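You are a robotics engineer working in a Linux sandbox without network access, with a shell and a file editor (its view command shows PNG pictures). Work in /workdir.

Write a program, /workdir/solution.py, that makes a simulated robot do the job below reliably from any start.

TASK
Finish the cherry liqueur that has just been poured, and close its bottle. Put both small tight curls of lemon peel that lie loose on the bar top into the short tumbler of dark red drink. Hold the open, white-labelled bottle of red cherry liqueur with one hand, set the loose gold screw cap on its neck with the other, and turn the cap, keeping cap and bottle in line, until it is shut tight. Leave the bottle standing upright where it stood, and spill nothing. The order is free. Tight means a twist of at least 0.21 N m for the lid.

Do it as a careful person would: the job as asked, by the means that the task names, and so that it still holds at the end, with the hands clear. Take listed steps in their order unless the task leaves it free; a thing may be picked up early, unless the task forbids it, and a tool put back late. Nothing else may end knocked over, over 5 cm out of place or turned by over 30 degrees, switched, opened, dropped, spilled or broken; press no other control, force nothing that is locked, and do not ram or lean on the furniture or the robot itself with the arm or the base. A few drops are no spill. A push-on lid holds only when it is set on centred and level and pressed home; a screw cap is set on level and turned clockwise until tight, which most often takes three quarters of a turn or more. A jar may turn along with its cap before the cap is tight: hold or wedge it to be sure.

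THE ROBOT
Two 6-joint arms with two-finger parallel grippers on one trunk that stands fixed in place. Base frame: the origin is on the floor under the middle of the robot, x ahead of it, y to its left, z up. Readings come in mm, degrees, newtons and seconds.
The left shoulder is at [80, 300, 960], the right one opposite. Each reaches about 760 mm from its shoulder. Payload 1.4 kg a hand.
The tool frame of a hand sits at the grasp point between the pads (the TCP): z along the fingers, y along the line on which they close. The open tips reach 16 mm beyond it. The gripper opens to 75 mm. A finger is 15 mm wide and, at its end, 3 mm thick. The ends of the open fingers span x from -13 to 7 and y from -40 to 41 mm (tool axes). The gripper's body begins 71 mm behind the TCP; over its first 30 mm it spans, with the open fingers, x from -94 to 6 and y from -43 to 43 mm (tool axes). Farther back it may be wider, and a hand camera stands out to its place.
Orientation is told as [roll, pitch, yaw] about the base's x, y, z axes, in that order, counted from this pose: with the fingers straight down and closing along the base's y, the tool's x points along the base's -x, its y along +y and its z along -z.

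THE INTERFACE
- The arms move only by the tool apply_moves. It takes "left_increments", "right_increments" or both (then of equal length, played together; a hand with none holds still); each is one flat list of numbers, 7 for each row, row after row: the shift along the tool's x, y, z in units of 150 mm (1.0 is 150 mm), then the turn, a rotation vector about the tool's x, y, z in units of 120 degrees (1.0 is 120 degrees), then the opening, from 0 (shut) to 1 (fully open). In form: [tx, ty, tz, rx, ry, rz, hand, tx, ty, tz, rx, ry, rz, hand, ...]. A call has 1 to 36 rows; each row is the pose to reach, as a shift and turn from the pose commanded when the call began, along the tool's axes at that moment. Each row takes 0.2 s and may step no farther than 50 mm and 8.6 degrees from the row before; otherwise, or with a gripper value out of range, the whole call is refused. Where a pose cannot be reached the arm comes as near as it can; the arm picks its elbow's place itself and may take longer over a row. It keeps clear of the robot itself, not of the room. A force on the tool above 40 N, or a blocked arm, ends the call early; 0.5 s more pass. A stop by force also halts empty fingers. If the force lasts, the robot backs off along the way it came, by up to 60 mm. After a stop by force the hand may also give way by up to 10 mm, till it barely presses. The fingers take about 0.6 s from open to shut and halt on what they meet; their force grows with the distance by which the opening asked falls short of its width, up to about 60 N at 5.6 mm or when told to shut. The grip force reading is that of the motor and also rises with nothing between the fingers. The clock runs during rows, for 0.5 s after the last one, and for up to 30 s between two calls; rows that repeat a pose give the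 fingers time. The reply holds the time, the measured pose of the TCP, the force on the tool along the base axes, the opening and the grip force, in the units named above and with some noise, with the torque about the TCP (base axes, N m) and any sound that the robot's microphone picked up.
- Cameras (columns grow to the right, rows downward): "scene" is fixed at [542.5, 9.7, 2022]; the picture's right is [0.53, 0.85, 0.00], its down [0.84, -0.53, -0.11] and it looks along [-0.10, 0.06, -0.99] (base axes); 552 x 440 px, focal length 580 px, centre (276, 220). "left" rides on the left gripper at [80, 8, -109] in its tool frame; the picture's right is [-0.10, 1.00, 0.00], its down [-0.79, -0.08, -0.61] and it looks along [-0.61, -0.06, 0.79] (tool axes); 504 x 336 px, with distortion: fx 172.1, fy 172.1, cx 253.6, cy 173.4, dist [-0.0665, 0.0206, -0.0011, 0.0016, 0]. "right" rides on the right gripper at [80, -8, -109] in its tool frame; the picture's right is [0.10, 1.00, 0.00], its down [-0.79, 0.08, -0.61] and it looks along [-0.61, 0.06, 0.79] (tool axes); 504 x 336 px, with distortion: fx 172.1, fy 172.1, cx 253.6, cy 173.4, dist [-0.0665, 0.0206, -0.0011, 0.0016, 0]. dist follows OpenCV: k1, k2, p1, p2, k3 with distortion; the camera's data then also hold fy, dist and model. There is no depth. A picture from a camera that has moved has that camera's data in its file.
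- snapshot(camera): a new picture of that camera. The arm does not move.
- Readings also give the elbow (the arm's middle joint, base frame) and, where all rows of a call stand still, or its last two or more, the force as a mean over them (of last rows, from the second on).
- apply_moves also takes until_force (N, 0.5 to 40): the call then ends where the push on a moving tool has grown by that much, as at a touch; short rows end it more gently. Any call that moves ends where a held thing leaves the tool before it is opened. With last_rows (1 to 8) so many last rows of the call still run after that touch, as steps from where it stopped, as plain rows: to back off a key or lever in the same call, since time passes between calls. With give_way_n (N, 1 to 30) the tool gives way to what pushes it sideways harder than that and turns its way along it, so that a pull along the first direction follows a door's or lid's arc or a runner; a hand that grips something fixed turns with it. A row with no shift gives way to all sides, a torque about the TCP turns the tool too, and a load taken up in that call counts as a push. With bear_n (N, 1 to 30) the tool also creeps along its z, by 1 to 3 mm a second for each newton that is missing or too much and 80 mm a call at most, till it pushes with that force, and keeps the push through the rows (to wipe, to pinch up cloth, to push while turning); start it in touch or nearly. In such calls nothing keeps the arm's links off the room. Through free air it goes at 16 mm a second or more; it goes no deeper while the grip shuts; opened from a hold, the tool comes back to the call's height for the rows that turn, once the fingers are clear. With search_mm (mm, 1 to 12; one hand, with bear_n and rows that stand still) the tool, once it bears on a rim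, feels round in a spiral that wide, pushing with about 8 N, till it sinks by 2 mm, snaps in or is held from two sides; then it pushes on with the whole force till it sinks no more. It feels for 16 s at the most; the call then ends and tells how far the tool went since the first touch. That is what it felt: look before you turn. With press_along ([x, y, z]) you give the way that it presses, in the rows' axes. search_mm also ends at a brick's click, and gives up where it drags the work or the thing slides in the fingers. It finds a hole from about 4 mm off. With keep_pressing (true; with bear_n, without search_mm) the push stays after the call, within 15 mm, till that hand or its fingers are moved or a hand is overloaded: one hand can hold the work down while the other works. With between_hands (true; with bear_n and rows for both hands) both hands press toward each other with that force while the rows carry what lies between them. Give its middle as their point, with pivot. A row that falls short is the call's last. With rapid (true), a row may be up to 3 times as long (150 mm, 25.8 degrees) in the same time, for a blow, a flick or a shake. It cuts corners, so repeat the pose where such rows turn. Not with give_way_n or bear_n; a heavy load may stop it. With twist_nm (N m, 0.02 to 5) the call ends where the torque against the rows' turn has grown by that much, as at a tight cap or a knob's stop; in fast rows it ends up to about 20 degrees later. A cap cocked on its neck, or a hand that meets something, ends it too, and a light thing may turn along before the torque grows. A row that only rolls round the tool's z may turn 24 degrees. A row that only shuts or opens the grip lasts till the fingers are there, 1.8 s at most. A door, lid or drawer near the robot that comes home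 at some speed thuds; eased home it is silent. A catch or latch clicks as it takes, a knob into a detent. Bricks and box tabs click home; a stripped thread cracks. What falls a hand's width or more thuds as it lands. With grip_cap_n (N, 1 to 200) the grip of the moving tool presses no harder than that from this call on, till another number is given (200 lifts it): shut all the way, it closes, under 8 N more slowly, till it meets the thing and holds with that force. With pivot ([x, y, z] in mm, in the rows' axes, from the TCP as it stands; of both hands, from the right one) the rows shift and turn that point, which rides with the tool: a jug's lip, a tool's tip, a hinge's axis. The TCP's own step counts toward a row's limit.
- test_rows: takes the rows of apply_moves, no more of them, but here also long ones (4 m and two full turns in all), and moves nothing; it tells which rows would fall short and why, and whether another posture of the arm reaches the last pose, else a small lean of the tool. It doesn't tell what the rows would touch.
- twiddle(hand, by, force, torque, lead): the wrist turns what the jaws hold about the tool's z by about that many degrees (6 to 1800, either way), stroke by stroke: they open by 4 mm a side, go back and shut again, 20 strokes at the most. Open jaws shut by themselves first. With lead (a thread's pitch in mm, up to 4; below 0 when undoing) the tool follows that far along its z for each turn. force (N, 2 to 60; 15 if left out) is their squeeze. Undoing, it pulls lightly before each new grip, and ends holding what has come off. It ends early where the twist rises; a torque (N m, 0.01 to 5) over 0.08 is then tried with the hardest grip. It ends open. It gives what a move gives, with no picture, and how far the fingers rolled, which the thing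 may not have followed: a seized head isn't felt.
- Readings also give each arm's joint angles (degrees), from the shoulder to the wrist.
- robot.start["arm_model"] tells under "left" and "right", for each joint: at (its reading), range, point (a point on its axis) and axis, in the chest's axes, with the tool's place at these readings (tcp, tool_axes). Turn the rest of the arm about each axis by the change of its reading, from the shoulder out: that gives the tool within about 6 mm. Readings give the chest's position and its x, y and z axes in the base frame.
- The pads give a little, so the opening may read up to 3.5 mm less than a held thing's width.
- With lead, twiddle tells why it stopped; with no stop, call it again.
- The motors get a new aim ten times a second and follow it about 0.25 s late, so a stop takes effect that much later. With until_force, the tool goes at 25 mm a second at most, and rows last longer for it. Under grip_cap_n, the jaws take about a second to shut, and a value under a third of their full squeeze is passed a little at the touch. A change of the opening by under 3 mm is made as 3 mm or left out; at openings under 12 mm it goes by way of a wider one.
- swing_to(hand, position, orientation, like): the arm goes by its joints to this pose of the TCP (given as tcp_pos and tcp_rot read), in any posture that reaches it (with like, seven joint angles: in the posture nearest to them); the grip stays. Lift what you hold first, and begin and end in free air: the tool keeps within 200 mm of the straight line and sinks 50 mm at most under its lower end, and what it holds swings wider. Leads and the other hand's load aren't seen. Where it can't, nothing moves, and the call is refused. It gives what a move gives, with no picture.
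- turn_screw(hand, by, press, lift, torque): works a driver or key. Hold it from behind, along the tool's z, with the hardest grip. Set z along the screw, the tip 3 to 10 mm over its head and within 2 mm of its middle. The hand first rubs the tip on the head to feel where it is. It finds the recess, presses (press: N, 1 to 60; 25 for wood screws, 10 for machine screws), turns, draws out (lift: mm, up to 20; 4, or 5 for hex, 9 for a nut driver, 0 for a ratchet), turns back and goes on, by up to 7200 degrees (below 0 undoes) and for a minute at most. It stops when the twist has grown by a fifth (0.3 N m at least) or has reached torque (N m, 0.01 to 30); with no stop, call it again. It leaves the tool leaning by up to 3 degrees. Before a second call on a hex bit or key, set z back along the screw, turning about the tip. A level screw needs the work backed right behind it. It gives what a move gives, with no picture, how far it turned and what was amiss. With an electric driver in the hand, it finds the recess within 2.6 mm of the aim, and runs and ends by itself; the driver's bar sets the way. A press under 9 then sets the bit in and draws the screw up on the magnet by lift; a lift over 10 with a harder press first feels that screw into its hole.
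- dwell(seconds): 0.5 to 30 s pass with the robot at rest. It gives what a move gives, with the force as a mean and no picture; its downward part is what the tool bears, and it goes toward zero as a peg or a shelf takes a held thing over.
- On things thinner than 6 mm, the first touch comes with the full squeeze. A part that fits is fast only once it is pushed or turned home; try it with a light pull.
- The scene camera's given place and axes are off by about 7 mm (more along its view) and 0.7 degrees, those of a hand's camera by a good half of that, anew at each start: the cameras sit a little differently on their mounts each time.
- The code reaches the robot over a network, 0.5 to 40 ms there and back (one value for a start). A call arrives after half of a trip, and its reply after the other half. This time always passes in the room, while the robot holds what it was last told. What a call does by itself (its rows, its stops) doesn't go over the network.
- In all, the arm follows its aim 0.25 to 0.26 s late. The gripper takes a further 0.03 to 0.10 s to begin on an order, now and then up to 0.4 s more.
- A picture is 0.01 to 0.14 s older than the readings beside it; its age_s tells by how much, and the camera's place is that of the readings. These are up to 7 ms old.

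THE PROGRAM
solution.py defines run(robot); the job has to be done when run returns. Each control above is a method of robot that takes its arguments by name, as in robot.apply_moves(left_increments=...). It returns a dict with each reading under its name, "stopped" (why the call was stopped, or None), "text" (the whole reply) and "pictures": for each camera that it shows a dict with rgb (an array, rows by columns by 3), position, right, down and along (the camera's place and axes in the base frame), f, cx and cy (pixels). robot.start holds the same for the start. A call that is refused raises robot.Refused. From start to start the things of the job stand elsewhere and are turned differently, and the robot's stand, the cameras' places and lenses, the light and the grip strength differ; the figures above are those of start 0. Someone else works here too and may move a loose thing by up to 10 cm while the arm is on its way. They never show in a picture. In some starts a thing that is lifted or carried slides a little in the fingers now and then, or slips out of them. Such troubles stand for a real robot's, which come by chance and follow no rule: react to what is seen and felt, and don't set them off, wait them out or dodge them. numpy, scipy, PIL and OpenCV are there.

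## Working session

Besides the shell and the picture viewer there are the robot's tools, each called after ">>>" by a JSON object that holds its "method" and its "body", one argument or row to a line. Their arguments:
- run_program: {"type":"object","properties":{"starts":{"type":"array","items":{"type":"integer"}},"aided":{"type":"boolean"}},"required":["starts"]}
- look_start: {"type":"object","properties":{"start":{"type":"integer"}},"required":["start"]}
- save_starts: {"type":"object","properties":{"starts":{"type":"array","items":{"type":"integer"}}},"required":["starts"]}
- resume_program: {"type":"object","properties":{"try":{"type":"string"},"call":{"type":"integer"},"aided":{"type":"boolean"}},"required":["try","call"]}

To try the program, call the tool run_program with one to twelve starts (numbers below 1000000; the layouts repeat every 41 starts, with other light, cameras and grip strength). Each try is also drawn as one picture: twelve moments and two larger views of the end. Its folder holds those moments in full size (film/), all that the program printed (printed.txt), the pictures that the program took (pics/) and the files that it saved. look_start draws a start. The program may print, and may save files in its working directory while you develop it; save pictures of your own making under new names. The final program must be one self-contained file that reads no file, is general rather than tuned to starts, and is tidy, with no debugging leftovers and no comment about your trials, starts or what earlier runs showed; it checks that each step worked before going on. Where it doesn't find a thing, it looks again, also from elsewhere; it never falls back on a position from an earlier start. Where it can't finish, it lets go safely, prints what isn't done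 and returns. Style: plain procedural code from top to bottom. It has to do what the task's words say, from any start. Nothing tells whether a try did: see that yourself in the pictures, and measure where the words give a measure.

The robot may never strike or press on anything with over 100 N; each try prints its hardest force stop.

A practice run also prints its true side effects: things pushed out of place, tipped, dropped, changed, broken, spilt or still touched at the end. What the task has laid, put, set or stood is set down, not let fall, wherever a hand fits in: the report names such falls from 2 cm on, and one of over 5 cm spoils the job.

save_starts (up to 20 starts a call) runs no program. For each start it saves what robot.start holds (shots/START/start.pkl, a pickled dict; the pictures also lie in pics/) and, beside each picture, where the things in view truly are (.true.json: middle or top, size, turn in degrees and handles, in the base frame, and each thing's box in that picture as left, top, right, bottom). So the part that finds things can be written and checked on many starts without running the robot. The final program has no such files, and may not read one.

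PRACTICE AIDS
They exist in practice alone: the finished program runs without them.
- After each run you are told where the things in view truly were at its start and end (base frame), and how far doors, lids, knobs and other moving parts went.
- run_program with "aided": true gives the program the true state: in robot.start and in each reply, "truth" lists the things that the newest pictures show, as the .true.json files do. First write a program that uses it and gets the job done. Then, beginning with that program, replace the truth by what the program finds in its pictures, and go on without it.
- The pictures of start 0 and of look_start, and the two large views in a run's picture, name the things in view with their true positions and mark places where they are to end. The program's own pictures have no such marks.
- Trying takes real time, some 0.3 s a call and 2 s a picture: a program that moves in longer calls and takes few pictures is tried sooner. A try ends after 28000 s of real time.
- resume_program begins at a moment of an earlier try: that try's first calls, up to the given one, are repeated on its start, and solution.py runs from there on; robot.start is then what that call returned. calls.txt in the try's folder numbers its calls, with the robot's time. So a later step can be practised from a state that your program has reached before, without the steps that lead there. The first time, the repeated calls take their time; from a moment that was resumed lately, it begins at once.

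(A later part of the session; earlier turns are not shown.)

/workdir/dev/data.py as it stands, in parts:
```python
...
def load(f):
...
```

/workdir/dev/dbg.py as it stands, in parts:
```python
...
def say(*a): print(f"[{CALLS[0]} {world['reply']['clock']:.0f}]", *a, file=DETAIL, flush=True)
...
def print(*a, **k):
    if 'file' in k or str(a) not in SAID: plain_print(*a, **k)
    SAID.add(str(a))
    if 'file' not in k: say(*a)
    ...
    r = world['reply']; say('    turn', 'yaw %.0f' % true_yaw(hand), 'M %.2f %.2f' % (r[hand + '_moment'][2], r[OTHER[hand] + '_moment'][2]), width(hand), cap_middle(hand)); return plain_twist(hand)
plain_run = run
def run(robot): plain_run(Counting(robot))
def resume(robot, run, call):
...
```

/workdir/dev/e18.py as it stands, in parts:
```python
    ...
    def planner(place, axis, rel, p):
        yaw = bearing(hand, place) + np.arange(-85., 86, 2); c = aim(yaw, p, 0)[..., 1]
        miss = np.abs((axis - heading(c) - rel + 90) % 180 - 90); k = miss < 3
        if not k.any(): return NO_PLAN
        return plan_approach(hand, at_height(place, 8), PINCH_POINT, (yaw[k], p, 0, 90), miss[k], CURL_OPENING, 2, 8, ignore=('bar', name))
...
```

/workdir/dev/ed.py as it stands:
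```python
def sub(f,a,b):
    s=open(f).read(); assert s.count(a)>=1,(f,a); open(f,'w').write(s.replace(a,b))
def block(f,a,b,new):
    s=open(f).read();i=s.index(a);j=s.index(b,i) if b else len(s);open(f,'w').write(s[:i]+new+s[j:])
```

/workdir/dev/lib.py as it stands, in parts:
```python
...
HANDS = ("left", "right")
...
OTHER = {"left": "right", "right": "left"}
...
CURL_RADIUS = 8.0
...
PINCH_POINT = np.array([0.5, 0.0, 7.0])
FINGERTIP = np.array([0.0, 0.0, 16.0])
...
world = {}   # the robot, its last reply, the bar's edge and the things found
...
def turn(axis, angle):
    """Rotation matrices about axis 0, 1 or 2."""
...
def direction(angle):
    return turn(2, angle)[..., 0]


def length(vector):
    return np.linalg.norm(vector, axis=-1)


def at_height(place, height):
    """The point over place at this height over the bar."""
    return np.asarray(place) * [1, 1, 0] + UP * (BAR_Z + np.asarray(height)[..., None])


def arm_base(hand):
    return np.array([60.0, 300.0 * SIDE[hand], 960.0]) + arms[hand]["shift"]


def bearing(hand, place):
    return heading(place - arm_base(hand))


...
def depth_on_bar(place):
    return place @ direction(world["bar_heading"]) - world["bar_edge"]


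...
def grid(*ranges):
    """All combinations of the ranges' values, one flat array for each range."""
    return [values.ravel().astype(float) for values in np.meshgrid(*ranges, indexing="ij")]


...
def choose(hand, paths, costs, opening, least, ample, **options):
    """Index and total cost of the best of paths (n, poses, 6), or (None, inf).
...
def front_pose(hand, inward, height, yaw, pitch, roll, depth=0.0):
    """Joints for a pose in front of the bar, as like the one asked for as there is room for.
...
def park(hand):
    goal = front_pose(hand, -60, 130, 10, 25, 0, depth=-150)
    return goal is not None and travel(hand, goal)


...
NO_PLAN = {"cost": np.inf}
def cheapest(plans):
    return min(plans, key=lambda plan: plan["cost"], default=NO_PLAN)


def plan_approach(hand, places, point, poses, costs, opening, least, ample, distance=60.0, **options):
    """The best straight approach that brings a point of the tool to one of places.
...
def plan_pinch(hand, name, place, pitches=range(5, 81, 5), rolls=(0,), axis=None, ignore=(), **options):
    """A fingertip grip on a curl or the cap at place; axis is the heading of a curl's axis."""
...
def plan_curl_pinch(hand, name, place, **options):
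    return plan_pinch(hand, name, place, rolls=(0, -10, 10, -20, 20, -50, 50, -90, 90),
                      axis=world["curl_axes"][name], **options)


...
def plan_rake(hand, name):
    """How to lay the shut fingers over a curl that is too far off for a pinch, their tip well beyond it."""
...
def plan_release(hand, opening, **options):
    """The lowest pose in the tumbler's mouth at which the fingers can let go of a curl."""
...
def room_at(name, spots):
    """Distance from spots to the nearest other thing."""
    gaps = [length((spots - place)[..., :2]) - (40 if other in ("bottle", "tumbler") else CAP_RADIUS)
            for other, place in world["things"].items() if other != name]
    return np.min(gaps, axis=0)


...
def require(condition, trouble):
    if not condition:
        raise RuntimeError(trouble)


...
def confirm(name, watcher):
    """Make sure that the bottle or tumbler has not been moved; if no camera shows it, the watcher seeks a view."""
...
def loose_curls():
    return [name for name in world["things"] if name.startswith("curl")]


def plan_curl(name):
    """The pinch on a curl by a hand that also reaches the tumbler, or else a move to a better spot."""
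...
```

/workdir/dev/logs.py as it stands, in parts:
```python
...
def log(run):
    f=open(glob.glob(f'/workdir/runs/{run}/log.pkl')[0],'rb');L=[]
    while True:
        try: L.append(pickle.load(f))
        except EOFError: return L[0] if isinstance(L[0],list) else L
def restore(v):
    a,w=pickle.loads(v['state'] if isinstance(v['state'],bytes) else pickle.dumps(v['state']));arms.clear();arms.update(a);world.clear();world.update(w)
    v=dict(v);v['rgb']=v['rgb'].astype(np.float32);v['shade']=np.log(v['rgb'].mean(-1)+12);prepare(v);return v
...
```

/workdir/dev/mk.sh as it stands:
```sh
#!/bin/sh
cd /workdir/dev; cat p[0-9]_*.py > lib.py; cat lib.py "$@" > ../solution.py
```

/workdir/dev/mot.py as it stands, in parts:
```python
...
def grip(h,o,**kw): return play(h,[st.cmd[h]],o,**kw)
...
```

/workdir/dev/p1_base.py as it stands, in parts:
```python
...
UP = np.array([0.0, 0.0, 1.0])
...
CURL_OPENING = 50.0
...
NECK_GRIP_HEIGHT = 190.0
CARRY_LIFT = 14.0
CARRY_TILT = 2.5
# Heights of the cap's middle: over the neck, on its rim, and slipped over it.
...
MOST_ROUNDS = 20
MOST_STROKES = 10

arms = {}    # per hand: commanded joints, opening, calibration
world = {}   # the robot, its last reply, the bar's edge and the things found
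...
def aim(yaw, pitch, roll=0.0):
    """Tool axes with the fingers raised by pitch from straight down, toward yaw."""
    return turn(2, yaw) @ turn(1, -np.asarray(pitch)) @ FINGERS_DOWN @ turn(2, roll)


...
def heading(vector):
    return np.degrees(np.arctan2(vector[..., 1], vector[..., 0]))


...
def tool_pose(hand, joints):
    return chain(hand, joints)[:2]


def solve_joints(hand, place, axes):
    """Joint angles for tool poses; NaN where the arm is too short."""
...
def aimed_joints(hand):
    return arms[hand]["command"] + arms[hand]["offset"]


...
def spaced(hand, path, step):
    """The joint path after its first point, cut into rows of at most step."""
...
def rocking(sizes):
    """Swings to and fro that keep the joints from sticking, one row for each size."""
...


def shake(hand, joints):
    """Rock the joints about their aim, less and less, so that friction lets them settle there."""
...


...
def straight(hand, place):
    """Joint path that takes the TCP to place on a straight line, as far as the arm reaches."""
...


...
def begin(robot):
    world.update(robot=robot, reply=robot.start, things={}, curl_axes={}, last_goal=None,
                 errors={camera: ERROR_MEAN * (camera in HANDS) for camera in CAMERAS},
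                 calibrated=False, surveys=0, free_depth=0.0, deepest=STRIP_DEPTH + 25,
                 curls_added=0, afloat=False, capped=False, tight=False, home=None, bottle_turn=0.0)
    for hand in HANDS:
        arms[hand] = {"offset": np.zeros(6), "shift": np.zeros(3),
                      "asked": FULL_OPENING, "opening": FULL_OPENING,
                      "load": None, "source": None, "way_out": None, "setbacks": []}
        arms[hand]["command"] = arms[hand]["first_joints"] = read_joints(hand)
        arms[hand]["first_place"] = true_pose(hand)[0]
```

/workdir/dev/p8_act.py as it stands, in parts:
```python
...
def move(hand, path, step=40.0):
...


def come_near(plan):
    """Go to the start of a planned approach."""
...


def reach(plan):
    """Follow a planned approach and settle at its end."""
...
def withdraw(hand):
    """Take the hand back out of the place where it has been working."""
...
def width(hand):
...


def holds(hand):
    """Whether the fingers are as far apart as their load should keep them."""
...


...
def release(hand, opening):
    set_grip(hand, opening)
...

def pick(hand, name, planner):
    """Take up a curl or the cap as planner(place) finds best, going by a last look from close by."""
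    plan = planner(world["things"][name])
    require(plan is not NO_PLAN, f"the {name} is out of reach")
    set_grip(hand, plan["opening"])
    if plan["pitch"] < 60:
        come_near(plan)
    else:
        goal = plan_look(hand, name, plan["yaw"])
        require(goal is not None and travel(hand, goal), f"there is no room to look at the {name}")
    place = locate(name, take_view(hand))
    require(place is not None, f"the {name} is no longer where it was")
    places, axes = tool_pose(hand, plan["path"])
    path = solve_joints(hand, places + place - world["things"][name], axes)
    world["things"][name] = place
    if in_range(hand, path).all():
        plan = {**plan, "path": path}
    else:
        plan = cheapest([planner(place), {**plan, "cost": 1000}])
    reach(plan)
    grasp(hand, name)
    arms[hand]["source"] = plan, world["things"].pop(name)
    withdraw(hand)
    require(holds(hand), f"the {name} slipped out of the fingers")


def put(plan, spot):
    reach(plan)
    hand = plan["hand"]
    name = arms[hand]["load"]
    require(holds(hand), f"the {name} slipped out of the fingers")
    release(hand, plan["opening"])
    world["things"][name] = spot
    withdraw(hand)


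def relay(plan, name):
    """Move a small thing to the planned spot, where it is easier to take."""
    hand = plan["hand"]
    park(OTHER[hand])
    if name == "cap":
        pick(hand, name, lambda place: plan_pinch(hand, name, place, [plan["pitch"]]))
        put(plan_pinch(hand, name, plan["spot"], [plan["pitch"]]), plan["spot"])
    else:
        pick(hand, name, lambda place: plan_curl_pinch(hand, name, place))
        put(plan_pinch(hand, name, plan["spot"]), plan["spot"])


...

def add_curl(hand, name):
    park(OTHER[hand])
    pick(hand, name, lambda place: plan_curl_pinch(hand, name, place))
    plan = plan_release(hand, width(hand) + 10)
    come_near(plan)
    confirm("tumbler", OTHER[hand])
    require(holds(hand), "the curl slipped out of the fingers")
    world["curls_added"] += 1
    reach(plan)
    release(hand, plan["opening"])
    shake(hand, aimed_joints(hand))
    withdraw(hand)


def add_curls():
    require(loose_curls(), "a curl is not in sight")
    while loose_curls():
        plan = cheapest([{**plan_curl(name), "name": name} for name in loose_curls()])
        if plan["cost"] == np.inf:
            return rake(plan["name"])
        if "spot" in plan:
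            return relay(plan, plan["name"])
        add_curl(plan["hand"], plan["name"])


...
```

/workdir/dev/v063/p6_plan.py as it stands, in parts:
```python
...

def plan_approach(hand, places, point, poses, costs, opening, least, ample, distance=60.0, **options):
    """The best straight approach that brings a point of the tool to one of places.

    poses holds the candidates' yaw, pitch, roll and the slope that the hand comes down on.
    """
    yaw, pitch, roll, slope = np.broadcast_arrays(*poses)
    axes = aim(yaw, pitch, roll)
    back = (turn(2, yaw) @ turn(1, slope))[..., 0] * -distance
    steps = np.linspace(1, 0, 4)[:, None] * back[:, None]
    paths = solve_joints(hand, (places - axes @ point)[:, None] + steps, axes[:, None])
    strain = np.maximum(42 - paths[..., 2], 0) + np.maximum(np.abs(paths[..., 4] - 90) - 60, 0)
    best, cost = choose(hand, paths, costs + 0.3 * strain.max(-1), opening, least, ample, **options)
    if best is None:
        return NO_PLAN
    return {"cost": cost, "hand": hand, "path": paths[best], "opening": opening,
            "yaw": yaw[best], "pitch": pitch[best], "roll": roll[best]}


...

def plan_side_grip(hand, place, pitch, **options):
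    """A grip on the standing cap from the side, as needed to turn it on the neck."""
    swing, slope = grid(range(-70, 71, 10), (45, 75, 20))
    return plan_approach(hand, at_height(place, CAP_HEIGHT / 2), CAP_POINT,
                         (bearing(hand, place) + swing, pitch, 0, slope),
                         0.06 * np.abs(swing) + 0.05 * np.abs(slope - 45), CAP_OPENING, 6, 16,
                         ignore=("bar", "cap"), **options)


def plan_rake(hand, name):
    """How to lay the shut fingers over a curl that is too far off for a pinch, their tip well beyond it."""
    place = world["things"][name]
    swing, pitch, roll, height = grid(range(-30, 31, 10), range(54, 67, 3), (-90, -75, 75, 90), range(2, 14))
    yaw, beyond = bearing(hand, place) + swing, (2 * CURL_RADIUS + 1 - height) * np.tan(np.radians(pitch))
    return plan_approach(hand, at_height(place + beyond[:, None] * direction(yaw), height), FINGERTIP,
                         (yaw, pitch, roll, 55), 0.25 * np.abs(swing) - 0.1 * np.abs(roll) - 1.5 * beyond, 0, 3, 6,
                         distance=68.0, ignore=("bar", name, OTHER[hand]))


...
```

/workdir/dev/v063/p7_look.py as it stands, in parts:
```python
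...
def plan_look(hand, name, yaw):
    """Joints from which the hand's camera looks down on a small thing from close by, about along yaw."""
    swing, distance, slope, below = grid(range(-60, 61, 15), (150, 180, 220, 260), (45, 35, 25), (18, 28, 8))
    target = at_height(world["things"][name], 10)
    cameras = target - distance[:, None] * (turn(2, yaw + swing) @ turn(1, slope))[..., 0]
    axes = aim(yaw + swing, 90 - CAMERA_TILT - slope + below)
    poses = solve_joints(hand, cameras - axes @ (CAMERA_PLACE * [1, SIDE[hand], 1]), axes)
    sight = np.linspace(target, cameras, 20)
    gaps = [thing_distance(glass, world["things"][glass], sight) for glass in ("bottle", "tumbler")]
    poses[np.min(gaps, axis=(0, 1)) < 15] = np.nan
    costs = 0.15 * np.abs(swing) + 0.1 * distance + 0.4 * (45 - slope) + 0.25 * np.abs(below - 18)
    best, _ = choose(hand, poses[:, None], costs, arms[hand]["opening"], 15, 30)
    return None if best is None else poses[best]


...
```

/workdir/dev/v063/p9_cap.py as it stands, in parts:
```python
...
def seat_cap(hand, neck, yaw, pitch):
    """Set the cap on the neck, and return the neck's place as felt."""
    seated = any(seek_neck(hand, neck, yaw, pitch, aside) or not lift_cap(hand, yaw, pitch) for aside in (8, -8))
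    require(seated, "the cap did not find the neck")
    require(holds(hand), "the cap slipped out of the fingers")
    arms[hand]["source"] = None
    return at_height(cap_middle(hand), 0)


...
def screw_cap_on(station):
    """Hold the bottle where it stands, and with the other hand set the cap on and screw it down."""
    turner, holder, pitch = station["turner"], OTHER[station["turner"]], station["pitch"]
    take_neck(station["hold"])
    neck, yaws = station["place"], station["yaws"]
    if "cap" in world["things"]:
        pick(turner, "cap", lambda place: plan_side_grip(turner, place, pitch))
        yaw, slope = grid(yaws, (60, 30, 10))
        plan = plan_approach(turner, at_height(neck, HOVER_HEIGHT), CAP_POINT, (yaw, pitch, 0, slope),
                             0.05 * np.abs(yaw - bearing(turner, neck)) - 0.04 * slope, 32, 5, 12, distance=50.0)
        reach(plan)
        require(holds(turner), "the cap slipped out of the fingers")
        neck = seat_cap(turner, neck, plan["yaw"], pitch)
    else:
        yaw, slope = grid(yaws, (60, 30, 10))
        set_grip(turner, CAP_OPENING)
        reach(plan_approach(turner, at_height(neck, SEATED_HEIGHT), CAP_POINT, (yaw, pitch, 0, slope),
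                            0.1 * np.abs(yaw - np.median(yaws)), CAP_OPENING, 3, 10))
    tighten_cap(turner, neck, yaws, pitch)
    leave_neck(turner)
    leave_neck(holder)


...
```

>>> {"method": "resume_program", "body": {
  "try": "064_start375",
  "call": 43,
  "aided": true
}}

```text
start 375: the program ran to its end; ended at 80 s after 18 calls; force stops 0; side effects: twist is still touched; twist does not stay where it was left; picture: runs/067_start375/film.png
truly, at the start (base frame, mm): lemon twist middle [660.0, -199.0, 928.0], turned 117.0 degrees; tumbler middle [527.0, -108.0, 966.0], turned -19.0 degrees; lemon twist middle [603.0, 60.0, 928.0], turned -57.0 degrees; liqueur bottle middle [533.0, 129.0, 1046.0], turned 54.0 degrees; lid middle [600.0, 300.0, 931.0], turned 90.0 degrees; middle bar drawer middle [653.0, -150.0, 771.0], slid to 0.0 (shut 0.0, open 320.0); left bar drawer middle [653.0, 540.0, 771.0], slid to 0.0 (shut 0.0, open 320.0); lemon juice bottle middle [820.0, -356.0, 1014.0], turned 100.0 degrees; lemon juice bottle stopper middle [821.0, -320.0, 1029.0], turned to -157.3 degrees (shut 0.0, open 180.0)
truly, at the end (base frame, mm): lemon twist middle [662.0, -198.0, 929.0], turned 111.0 degrees; tumbler middle [527.0, -108.0, 966.0], turned -19.0 degrees; lemon twist middle [603.0, 60.0, 928.0], turned -57.0 degrees; liqueur bottle middle [533.0, 129.0, 1046.0], turned 54.0 degrees; middle bar drawer middle [653.0, -150.0, 771.0], slid to 0.0 (shut 0.0, open 320.0); lemon juice bottle stopper middle [821.0, -320.0, 1029.0], turned to -157.3 degrees (shut 0.0, open 180.0); honey syrup bottle middle [852.0, -292.0, 1014.0], turned 77.0 degrees; lemon juice bottle middle [820.0, -356.0, 1014.0], turned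 100.0 degrees; lemon juice bottle bail middle [821.0, -333.0, 1047.0], turned to 168.1 degrees (shut 0.0, open 170.0); gin bottle middle [880.0, -195.0, 1072.0], turned 60.0 degrees; lemon juice bottle lever middle [821.0, -342.0, 1072.0], turned to 24.3 degrees (shut 0.0, open 135.0); honey syrup bottle bail middle [866.0, -313.0, 1050.0], turned to 160.2 degrees (shut 0.0, open 170.0); honey syrup bottle lever middle [859.0, -303.0, 1072.0], turned to 25.0 degrees (shut 0.0, open 135.0); honey syrup bottle stopper middle [873.0, -325.0, 1034.0], turned to -63.8 degrees (shut 0.0, open 180.0); lid middle [600.0, 300.0, 931.0], turned 90.0 degrees; gin bottle cap middle [880.0, -195.0, 1218.0], turned 60.0 degrees
truly, parts that move: middle bar drawer slides from 0 (shut) to 320 (open) mm: 0 at the start, 0 to 0 on the way, 0 at the end; left bar drawer slides from 0 (shut) to 320 (open) mm: 0 at the start, 0 to 0 on the way, 0 at the end; lemon juice bottle stopper turns from 0 (shut) to 180 (open) degrees: -157.3 at the start, -157.3 to -157.3 on the way, -157.3 at the end; lemon juice bottle bail turns from 0 (shut) to 170 (open) degrees: 168.1 at the start, 168.1 to 168.1 on the way, 168.1 at the end; lemon juice bottle lever turns from 0 (shut) to 135 (open) degrees: 24.3 at the start, 24.3 to 24.3 on the way, 24.3 at the end; honey syrup bottle lever turns from 0 (shut) to 135 (open) degrees: 25 at the start, 25 to 25 on the way, 25 at the end; honey syrup bottle bail turns from 0 (shut) to 170 (open) degrees: 160.2 at the start, 160.2 to 160.2 on the way, 160.2 at the end; honey syrup bottle stopper turns from 0 (shut) to 180 (open) degrees: -63.8 at the start, -63.8 to -63.8 on the way, -63.8 at the end
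at (array([-1.9,  0.5, 11.1]), 24, 166, array([ 660., -199.,  928.]), 49.9, 0.0) [ 650.9 -200.   934.5]
40 (array([-1.8,  0.2, 11.1]), 24, 166, array([ 660., -199.,  928.]), 40.0, 0.1)
34 (array([-1.6, -0.3, 11.2]), 24, 166, array([ 660., -199.,  928.]), 34.0, 0.0)
30 (array([-1.9,  0.7, 11.1]), 24, 166, array([ 660., -199.,  928.]), 29.9, 0.0)
26 (array([-2. ,  0.3, 11.1]), 24, 166, array([ 660., -199.,  928.]), 26.9, 0.1)
0 (array([-3. ,  1.1, 11.7]), 18, 163, array([ 662., -198.,  929.]), 22.3, 6.7)
```

```bash
cd /workdir/dev; cat > x.py <<'E'
from logs import *
R=[]
for f in glob.glob('/workdir/runs/*/grips.pkl'): R+=[dict(r,run=f.split('/')[-2]) for r in pickle.load(open(f,'rb'))]
R=[r for r in R if 'pose' in r]
for run in sorted(set(r['run'] for r in R)):
  for lo,hi in ((0,50),(50,120),(120,180)):
    for p in (15,30,47):
      s=[r for r in R if r['run']==run and lo<=r['rel']<hi and r['pitch']==p]
      if len(s)>1:
        e=np.array([(r['t'][:3]-(r['pose'][0]+r['pose'][1]@PINCH_POINT))@turn(2,r['yaw']) for r in s])
        print(run,lo,p,len(s),e.mean(0),e.std(0),end=' | ')
    print()
E
python3 x.py | cut -c1-230
```

```text
036_start0 0 15 6 [ 0.5 -0.5 -0.7] [0.5 1.2 0.1] | 036_start0 0 30 4 [ 0.9  0.1 -1.2] [0.7 1.  0.2] | 036_start0 0 47 6 [ 0.5 -1.1 -1.1] [0.7 1.2 0.3] | 
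036_start0 50 15 3 [-0.3 -1.3 -0.8] [0.9 1.2 0.2] | 036_start0 50 30 7 [ 1.2 -1.2 -1.2] [1.4 0.8 0.1] | 036_start0 50 47 8 [-0.1 -1.6 -1.6] [1.7 0.8 0.6] | 
036_start0 120 15 4 [ 0.3 -1.  -0.7] [1.1 1.1 0.4] | 036_start0 120 30 5 [ 0.9 -0.7 -1.3] [1.  0.6 0.2] | 036_start0 120 47 2 [-1.4 -1.1 -1.5] [0.8 0.1 0.3] | 

036_start1 50 47 7 [ 1.3  0.4 -0.6] [1.7 1.4 0.3] | 
036_start1 120 47 2 [ 1.   0.2 -0.5] [1.3 1.1 0.2] | 
036_start2 0 47 9 [ 0.2  1.5 -0.4] [1.2 1.4 0.4] | 
036_start2 50 47 19 [ 2.4  0.5 -0.6] [6.4 2.3 0.7] | 
036_start2 120 47 3 [1.  0.3 0. ] [1.  1.  0.1] | 
036_start4 0 15 4 [ 2.   0.4 -0.7] [1.4 0.6 0.3] | 036_start4 0 30 2 [ 2.5  1.4 -1.3] [0.1 0.1 0.1] | 036_start4 0 47 3 [ 2.2  0.4 -1. ] [0.6 1.6 0.3] | 
036_start4 50 15 8 [ 1.2  1.4 -0.6] [0.3 1.  0.1] | 036_start4 50 30 9 [ 2.   0.2 -1. ] [1.  1.5 0.1] | 036_start4 50 47 11 [ 2.   1.2 -1. ] [1.3 0.6 0.2] | 
036_start4 120 15 4 [ 1.9  1.  -0.6] [0.7 0.7 0.1] | 036_start4 120 30 2 [ 1.9  1.8 -1.2] [0.5 0.2 0. ] | 036_start4 120 47 2 [ 1.4  2.3 -0.9] [0.5 0.6 0.1] | 
036_start5 0 15 4 [-0.2  1.4 -1. ] [0.7 0.9 0.2] | 036_start5 0 30 3 [-1.7  0.3 -1.4] [0.8 1.  0.2] | 036_start5 0 47 3 [-0.3  1.2 -1.1] [1.9 1.6 0.3] | 
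036_start5 50 15 9 [-1.1  0.9 -0.8] [0.6 1.  0.2] | 036_start5 50 30 8 [ 0.4  0.2 -1.2] [1.2 0.7 0.2] | 036_start5 50 47 12 [-0.8  0.7 -1.3] [1.4 0.9 0.2] | 
036_start5 120 15 2 [-0.8  1.3 -0.9] [1.2 0.4 0. ] | 036_start5 120 30 3 [-1.1  0.8 -1.4] [0.6 0.9 0.1] | 
036_start6 0 30 2 [ 1.6  1.3 -1.1] [1.2 1.  0.1] | 036_start6 0 47 5 [ 1.   0.2 -0.8] [1.2 0.8 0.2] | 
036_start6 50 30 18 [ 1.1 -0.5 -1.2] [0.8 1.1 0.3] | 036_start6 50 47 15 [ 1.5 -0.6 -0.8] [0.6 1.3 0.3] | 
036_start6 120 47 5 [ 1.4 -0.3 -0.8] [0.8 1.6 0.2] | 
```

```bash
cd /workdir/dev; sh mk.sh dbg.py; cat > t67.py <<'E'
from logs import *
import multiprocessing as mp
def rake2(hand,name):
    place = world["things"][name]
    swing, pitch, roll, height, slope = grid(range(-60, 61, 10), range(45, 76, 3), (-105,-90, -75,-60,60, 75, 90,105), range(2, 14,2),(55,90))
    yaw, beyond = bearing(hand, place) + swing, (2 * CURL_RADIUS + 1 - height) * np.tan(np.radians(pitch))
    return plan_approach(hand, at_height(place + beyond[:, None] * direction(yaw), height), FINGERTIP,
                         (yaw, pitch, roll, slope), 0.25 * np.abs(swing) - 0.1 * np.abs(roll) - 1.5 * beyond, 0, 3, 6,
                         distance=68.0, ignore=("bar", name, OTHER[hand]))
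def one(run):
    v=[v for v in log(run) if v['tag'].startswith('near')][0]; restore(v); out=[]
    rnd=np.random.default_rng(1); curls=[world['things'].pop(n) for n in loose_curls()]; T=world['things']['tumbler']
    while len(out)<14:
        p=curls[rnd.integers(2)]; p=p+rnd.uniform(0.3,1)*(T-p)+[*rnd.normal(0,65,2),0]
        if room_at('curl 1',p)<6 or depth_on_bar(p)<5: continue
        world['things']['curl 1']=p; world['curl_axes']['curl 1']=rnd.uniform(0,180); world['free_depth']=max(305,depth_on_bar(p)+30)
        k='direct' if plan_curl('curl 1')['cost']<np.inf else 'rake' if cheapest([plan_rake(h,'curl 1') for h in HANDS])['cost']<np.inf else None
        if k is None:
            r=cheapest([rake2(h,'curl 1') for h in HANDS]); k='none' if r is NO_PLAN else 'rake2'
            print(run,p[:2].round(),'depth %.0f'%depth_on_bar(p),'dist %.0f'%min(length((p-arm_base(h))[:2]) for h in HANDS),'room %.0f'%room_at('curl 1',p),k,*([r['hand'],r['yaw']-bearing(r['hand'],p),r['pitch'],r['roll']] if k=='rake2' else []),flush=True)
        out.append(k); del world['things']['curl 1']
    return out
if __name__=='__main__':
    runs=[d.split('/')[-2] for d in sorted(glob.glob('/workdir/runs/064*/log.pkl'))]
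    with mp.Pool(2) as P: R=sum(P.map(one,runs),[])
    print({k:R.count(k) for k in set(R)})
E
time timeout 560 python3 t67.py
```

```text
064_start339 [861. -82.] depth 385 dist 836 room 78 none
064_start339 [ 793. -118.] depth 317 dist 761 room 11 none
064_start341 [734. -72.] depth 207 dist 708 room 13 none
064_start347 [ 770. -141.] depth 244 dist 732 room 16 none
064_start347 [776. -30.] depth 250 dist 770 room 58 none
064_start347 [787. -79.] depth 261 dist 765 room 33 none
064_start357 [ 575. -137.] depth 146 dist 530 room 17 none
064_start357 [ 595. -109.] depth 166 dist 558 room 51 none
064_start350 [660. -94.] depth 183 dist 627 room 31 rake2 right 40.0 66.0 90.0
064_start358 [576. -37.] depth 197 dist 584 room 44 rake2 right 49.99999999999999 66.0 75.0
064_start372 [798. -75.] depth 272 dist 770 room 16 none
{'direct': 121, 'none': 9, 'rake': 36, 'rake2': 2}
real	1m2.489s
user	1m46.910s
sys	0m2.717s
```

```bash
cd /workdir/dev; python3 - <<'E'
from ed import *
sub('p6_plan.py','''grid(range(-30, 31, 10), range(54, 67, 3), (-90, -75, 75, 90), range(2, 14))''','''grid(range(-60, 61, 10), range(54, 67, 3), (-90, -75, 75, 90), range(2, 14))''')
sub('p6_plan.py','''def plan_side_grip(''','''def plan_drag(pinch, place, axis):
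    """How to draw a pinched curl along the bar and turn it, so that it can then be taken across its axis."""
    hand, roll = pinch["hand"], pinch["roll"]
    distance, way, twist, angle, pitch = grid((0, 30, 60, 90, 130, 170), range(-120, 121, 30), range(-75, 76, 15),
                                              (85, 105), (25, 35, 45))
    spots = place - distance[:, None] * direction(bearing(hand, place) + way)
    share = np.linspace(0, 1, 9)
    lines = place + share[:, None] * (spots - place)[:, None]
    axes = aim(pinch["yaw"] + twist[:, None] * share, pinch["pitch"], roll)
    drags = solve_joints(hand, at_height(lines, CURL_RADIUS + DRAG_LIFT) - axes @ PINCH_POINT, axes)
    axes = aim((axis + twist - angle - bearing(hand, spots)) % 180 - 90 + bearing(hand, spots), pitch)
    pinches = solve_joints(hand, at_height(spots, CURL_RADIUS) - axes @ PINCH_POINT, axes)
    paths = np.concatenate([pinches[:, None], drags], 1)
    paths[depth_on_bar(spots) < min(80, depth_on_bar(place))] = np.nan
    costs = 0.08 * distance + 0.08 * np.abs(twist) + strain(pinches) + 0.5 * strain(drags[:, -1])
    best, cost = choose(hand, paths, costs, CURL_OPENING, 2, 14, ignore=("bar",))
    if best is None:
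        return NO_PLAN
    return {"cost": cost, "path": drags[best], "spot": spots[best], "axis": axis + twist[best]}


def plan_side_grip(''')
sub('p6_plan.py','''    strain = np.maximum(42 - paths[..., 2], 0) + np.maximum(np.abs(paths[..., 4] - 90) - 60, 0)
    best, cost = choose(hand, paths, costs + 0.3 * strain.max(-1), opening, least, ample, **options)''','''    best, cost = choose(hand, paths, costs + 0.3 * strain(paths).max(-1), opening, least, ample, **options)''')
sub('p6_plan.py','''def plan_approach(''','''def strain(joints):
    """By how many degrees the elbow is too straight and the wrist too bent for fine work."""
    return np.maximum(42 - joints[..., 2], 0) + np.maximum(np.abs(joints[..., 4] - 90) - 60, 0)


def plan_approach(''')
sub('p7_look.py','''0.25 * np.abs(below - 18)
''','''0.25 * np.abs(below - 18) + 2 * strain(poses)
''')
sub('p1_base.py','''CARRY_LIFT = 14.0
''','''DRAG_LIFT = 6.0
CARRY_LIFT = 14.0
''')
E
cat > t68.py <<'E'
from logs import *
import multiprocessing as mp,time
def one(run):
    L=log(run); out=[]
    v=[v for v in L if v['tag'].startswith('near')][0]
    restore(v)
    for h in HANDS: arms[h]['setbacks']=[]
    for name in loose_curls():
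        p=plan_curl(name)
        if p['cost']==np.inf: continue
        cl=aim(p['yaw'],p['pitch'],p['roll'])[:,1]; a=(world['curl_axes'][name]-heading(cl))%180
        if 70<a<120: continue
        h=p['hand']; o=OTHER[h]; keep=arms[o]['command']; arms[o]['command']=front_pose(o,-60,130,10,25,0,depth=-150)-arms[o]['offset']
        place=world['things'].pop(name); ax=world['curl_axes'][name]; t=time.time()
        d=plan_drag(p,place,ax); s=f"{run} {place[:2].round()} {h} a{a:.0f} p{p['pitch']} r{p['roll']} {time.time()-t:.1f}s cost {d['cost']:.0f}"
        if d is not NO_PLAN:
            world['things'][name]=d['spot']; world['curl_axes'][name]=d['axis']; q=plan_curl(name)
            s+=f" move {(d['spot']-place)[:2].round()} twist {d['axis']-ax} -> {q['cost']:.0f} {q['hand']} a{(d['axis']-heading(aim(q['yaw'],q['pitch'],q['roll'])[:,1]))%180:.0f} p{q['pitch']}"
        world['things'][name]=place; world['curl_axes'][name]=ax; arms[o]['command']=keep
        out.append(s)
    return out
if __name__=='__main__':
    runs={}
    for d in sorted(glob.glob('/workdir/runs/0[4-6]*/log.pkl')):
        r=d.split('/')[-2]
        if r[:3] in ('044','048','050','060','063','064') and r!='060_start321': runs[int(r.split('start')[1])%41]=r
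    with mp.Pool(2) as P:
        for o in P.map(one,list(runs.values())):
            for l in o: print(l)
E
sh mk.sh dbg.py; python3 t68.py
```

```text
064_start375 [605.  61.] left a17 p50.0 r0.0 0.2s cost inf
064_start375 [ 658. -200.] right a27 p45.0 r0.0 0.0s cost 6 move [-30.  -5.] twist 45.0 -> 19 right a90 p45.0
064_start339 [581. 139.] right a151 p70.0 r0.0 0.0s cost 7 move [-21. -56.] twist -15.0 -> 25 right a97 p45.0
044_start135 [606.  -2.] left a32 p45.0 r0.0 0.1s cost 6 move [-60.  -2.] twist 15.0 -> 29 left a86 p45.0
064_start341 [ 708. -270.] right a19 p50.0 r10.0 0.0s cost 12 move [-60.  -2.] twist -15.0 -> 29 right a106 p45.0
064_start342 [ 620. -159.] right a24 p40.0 r0.0 0.0s cost 4 move [-21.  21.] twist -15.0 -> 31 right a109 p45.0
064_start350 [ 600. -193.] right a23 p45.0 r0.0 0.2s cost 4 move [-10. -28.] twist 15.0 -> 23 right a83 p35.0
064_start350 [574. -54.] left a154 p45.0 r0.0 0.0s cost 7 move [-13.  27.] twist 0.0 -> 20 right a91 p45.0
050_start311 [ 604. -110.] right a28 p40.0 r0.0 0.0s cost 2 move [0. 0.] twist 30.0 -> 29 right a88 p45.0
064_start357 [ 639. -278.] right a29 p40.0 r0.0 0.1s cost 4 move [0. 0.] twist 45.0 -> 17 right a86 p40.0
064_start357 [587.   4.] left a51 p45.0 r0.0 0.2s cost 11 move [-0. 60.] twist 30.0 -> 28 left a87 p40.0
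064_start358 [498. 158.] left a18 p40.0 r-10.0 1.0s cost 13 move [10. 28.] twist 45.0 -> 37 left a80 p45.0
064_start366 [ 690. -222.] right a33 p50.0 r0.0 0.1s cost 11 move [-30.  -4.] twist 30.0 -> 28 right a87 p45.0
064_start372 [613. -75.] right a29 p50.0 r0.0 0.1s cost 6 move [ -4. -30.] twist 45.0 -> 26 right a95 p60.0
```

```bash
cd /workdir/dev; python3 - <<'E'
from ed import *
block('p6_plan.py','def plan_drag(','def plan_side_grip(','''def plan_drag(pinch, place, axis):
    """How to draw a pinched curl along the bar and turn it, so that it can then be taken across its axis."""
    hand = pinch["hand"]
    distance, way, twist, pitch = grid((0, 30, 60, 90, 130, 170, 210), range(-120, 121, 15), range(-75, 76, 15),
                                       (25, 35, 45))
    spots = place - distance[:, None] * direction(bearing(hand, place) + way)
    share = np.linspace(0, 1, 9)
    axes = aim(pinch["yaw"] + twist[:, None] * share, pinch["pitch"], pinch["roll"])
    lines = at_height(place + share[:, None] * (spots - place)[:, None], CURL_RADIUS + DRAG_LIFT)
    drags = solve_joints(hand, lines - axes @ PINCH_POINT, axes)
    swing = (axis + twist - bearing(hand, spots) + 90) % 180 - 90
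    axes = aim(bearing(hand, spots) + swing, pitch)
    across = solve_joints(hand, at_height(spots, CURL_RADIUS) - axes @ PINCH_POINT, axes)
    across[depth_on_bar(spots) < min(80, depth_on_bar(place))] = np.nan
    costs = 0.06 * distance + 0.06 * np.abs(twist) + 0.1 * np.abs(swing) + 0.2 * pitch + strain(across)
    best, cost = choose(hand, np.concatenate([drags, across[:, None]], 1), costs, CURL_OPENING, 2, 16, ignore=("bar",))
    if best is None:
        return NO_PLAN
    return {"cost": cost, "path": drags[best], "spot": spots[best], "axis": axis + twist[best]}


''')
E
sed -n '/^def plan_drag/,/^def plan_rake/p' p6_plan.py | grep -n "^def"; sh mk.sh dbg.py; python3 t68.py; cat ed.py
```

```text
1:def plan_drag(pinch, place, axis):
22:def plan_side_grip(hand, place, pitch, **options):
31:def plan_rake(hand, name):
064_start375 [605.  61.] left a17 p50.0 r0.0 0.2s cost inf
064_start375 [ 658. -200.] right a27 p45.0 r0.0 0.0s cost 14 move [-70. -56.] twist 60.0 -> 15 right a92 p35.0
064_start339 [581. 139.] right a151 p70.0 r0.0 0.1s cost 18 move [ -8. -90.] twist -15.0 -> 25 right a100 p45.0
044_start135 [606.  -2.] left a32 p45.0 r0.0 0.0s cost 14 move [-58.  14.] twist 45.0 -> 24 left a97 p40.0
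064_start341 [ 708. -270.] right a19 p50.0 r10.0 0.1s cost 27 move [-76. -48.] twist 75.0 -> 22 right a92 p45.0
064_start342 [ 620. -159.] right a24 p40.0 r0.0 0.0s cost 13 move [0. 0.] twist 75.0 -> 18 right a93 p40.0
064_start350 [ 600. -193.] right a23 p45.0 r0.0 0.0s cost 10 move [-23. -20.] twist 60.0 -> 16 right a96 p30.0
064_start350 [574. -54.] left a154 p45.0 r0.0 0.1s cost 21 move [-6. 29.] twist 0.0 -> 20 right a97 p45.0
050_start311 [ 604. -110.] right a28 p40.0 r0.0 0.0s cost 13 move [-39. -45.] twist 60.0 -> 22 right a91 p30.0
064_start357 [ 639. -278.] right a29 p40.0 r0.0 0.0s cost 12 move [-41. -44.] twist 60.0 -> 13 right a94 p30.0
064_start357 [587.   4.] left a51 p45.0 r0.0 0.4s cost 24 move [23. 87.] twist 75.0 -> 20 left a93 p40.0
064_start358 [498. 158.] left a18 p40.0 r-10.0 1.0s cost 24 move [ 7. 90.] twist 0.0 -> 27 left a93 p25.0
064_start366 [ 690. -222.] right a33 p50.0 r0.0 0.2s cost 24 move [-72. -54.] twist 45.0 -> 20 right a95 p40.0
064_start372 [613. -75.] right a29 p50.0 r0.0 0.1s cost 21 move [  7. -60.] twist 45.0 -> 27 right a86 p50.0
def sub(f,a,b):
    s=open(f).read(); assert s.count(a)>=1,(f,a); open(f,'w').write(s.replace(a,b))
def block(f,a,b,new):
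    s=open(f).read();i=s.index(a);j=s.index(b,i) if b else len(s);open(f,'w').write(s[:i]+new+s[j:])
```

```bash
cd /workdir/dev; python3 - <<'E'
from ed import *
sub('p8_act.py','''    """Take up a curl or the cap as planner(place) finds best, going by a last look from close by."""''','''    """Grip a curl or the cap as planner(place) finds best, going by a last look from close by."""''')
sub('p8_act.py','''    arms[hand]["source"] = plan, world["things"].pop(name)
    withdraw(hand)
    require(holds(hand), f"the {name} slipped out of the fingers")


def put(plan, spot):
    reach(plan)
    hand = plan["hand"]
    name = arms[hand]["load"]
    require(holds(hand), f"the {name} slipped out of the fingers")
    release(hand, plan["opening"])
    world["things"][name] = spot
    withdraw(hand)
''','''    arms[hand]["source"] = plan, world["things"].pop(name)


def check_hold(hand):
    require(holds(hand), f"the {arms[hand]['load']} slipped out of the fingers")


def lift(hand):
    withdraw(hand)
    check_hold(hand)


def set_down(hand, spot, opening):
    check_hold(hand)
    world["things"][arms[hand]["load"]] = spot
    release(hand, opening)
    withdraw(hand)


def put(plan, spot):
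    reach(plan)
    set_down(plan["hand"], spot, plan["opening"])
''')
sub('p8_act.py','''        pick(hand, name, lambda place: plan_pinch(hand, name, place, [plan["pitch"]]))
''','''        pick(hand, name, lambda place: plan_pinch(hand, name, place, [plan["pitch"]]))
        lift(hand)
''')
sub('p8_act.py','''        pick(hand, name, lambda place: plan_curl_pinch(hand, name, place))
        put(''','''        pick(hand, name, lambda place: plan_curl_pinch(hand, name, place))
        lift(hand)
        put(''')
block('p8_act.py','def add_curl(hand','def add_curls','''def drag(hand, name):
    """Draw the pinched curl to where it can be taken across its axis, and let go. Tells whether there was a way."""
    plan = plan_drag(*arms[hand]["source"], world["curl_axes"][name])
    if plan is NO_PLAN:
        return False
    world["drags"] += 1
    path = spaced(hand, np.vstack([aimed_joints(hand), plan["path"]]), 8)
    move(hand, path + rocking(np.full(len(path), 0.5)))
    end = tool_pose(hand, path[-1])[0]
    arms[hand]["way_out"] = end + 50 * UP
    shake(hand, straight(hand, end - DRAG_LIFT * UP)[-1])
    world["curl_axes"][name] = plan["axis"]
    set_down(hand, plan["spot"], CURL_OPENING)
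    return True


def add_curl(hand, name):
    """Lower a curl into the tumbler; if it is only held by its ends, first bring it round for a better grip."""
    park(OTHER[hand])
    pick(hand, name, lambda place: plan_curl_pinch(hand, name, place))
    if width(hand) > 2 * CURL_RADIUS + 2 and world["drags"] < MOST_DRAGS and drag(hand, name):
        return
    lift(hand)
    plan = plan_release(hand, width(hand) + 10)
    come_near(plan)
    confirm("tumbler", OTHER[hand])
    check_hold(hand)
    world["curls_added"] += 1
    reach(plan)
    release(hand, plan["opening"])
    shake(hand, aimed_joints(hand))
    withdraw(hand)


''')
sub('p9_cap.py','''plan_side_grip(turner, place, pitch))
''','''plan_side_grip(turner, place, pitch))
        lift(turner)
''')
sub('p9_cap.py','''    require(holds(hand), "the cap slipped out of the fingers")''','''    check_hold(hand)''')
sub('p9_cap.py','''        require(holds(turner), "the cap slipped out of the fingers")''','''        check_hold(turner)''')
sub('p1_base.py','''MOST_STROKES = 10
''','''MOST_STROKES = 10
MOST_DRAGS = 4
''')
sub('p1_base.py','''curls_added=0, afloat''','''drags=0, curls_added=0, afloat''')
sub('dbg.py','''plain_run = run
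''','''plain_drag = drag
def drag(hand, name):
    ok = plain_drag(hand, name); say('  drag', ok, world['things'].get(name), world['curl_axes'][name]); return ok
plain_run = run
''')
E
sh mk.sh dbg.py; python3 lint.py; cat m.sh; sed -n '/^def relay/,/^def let_go/p' p8_act.py
```

```text
carry_line shadows {'lift'}
unused function run
undefined set()
long [] lines 1784
python t34.py "$@" 2>&1 | cut -c1-220 | awk '{ if ($0 !~ /turn -?[0-9]+ Done.$/ || $11>0 || $9>15) print; else n++ } END {print n, "plain"}'
def relay(plan, name):
    """Move a small thing to the planned spot, where it is easier to take."""
    hand = plan["hand"]
    park(OTHER[hand])
    if name == "cap":
        pick(hand, name, lambda place: plan_pinch(hand, name, place, [plan["pitch"]]))
        lift(hand)
        put(plan_pinch(hand, name, plan["spot"], [plan["pitch"]]), plan["spot"])
    else:
        pick(hand, name, lambda place: plan_curl_pinch(hand, name, place))
        lift(hand)
        put(plan_pinch(hand, name, plan["spot"]), plan["spot"])


def let_go():
```

```bash
cd /workdir/dev; python3 - <<'E'
from ed import *
for f in ('p8_act.py','p9_cap.py'):
    s=open(f).read().replace(' lift(hand)',' lift_load(hand)').replace(' lift(turner)',' lift_load(turner)'); open(f,'w').write(s)
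sub('p8_act.py','''    end = tool_pose(hand, path[-1])[0]
''','''    end, axes = tool_pose(hand, path[-1])
''')
sub('p8_act.py','''straight(hand, end - DRAG_LIFT * UP)[-1])''','''solve_joints(hand, end - DRAG_LIFT * UP, axes))''')
E
sh mk.sh dbg.py; python3 lint.py; cat t34.py | head -40
```

```text
unused function run
undefined set()
long [] lines 1784
from mock import *
from multiprocessing import Pool
import io,contextlib,traceback
def one(s):
    r=Mock(s);install(r);b=r.T['bottle'].copy();t=time.time();out=io.StringIO();n=[0]
    plain=lib.__dict__.setdefault('plain_survey',lib.survey)
    def survey(): n[0]+=1;return plain()
    lib.survey=survey
    with contextlib.redirect_stdout(out):
        try: lib.run(r)
        except Exception: print(traceback.format_exc()[-700:])
    return f"{s} surveys {n[0]} calls {r.calls} t {r.rows*.2+r.calls*.5:.0f} cpu {time.time()-t:.0f} floor {r.floor} b {(r.T['bottle']-b)[:2]} turn {world['bottle_turn']:.0f} "+' | '.join(dict.fromkeys(out.getvalue().splitlines()))
with Pool(2) as p:
    for l in p.imap(one,map(int,sys.argv[1:]) if sys.argv[1:] else range(41)): print(l,flush=True)
```

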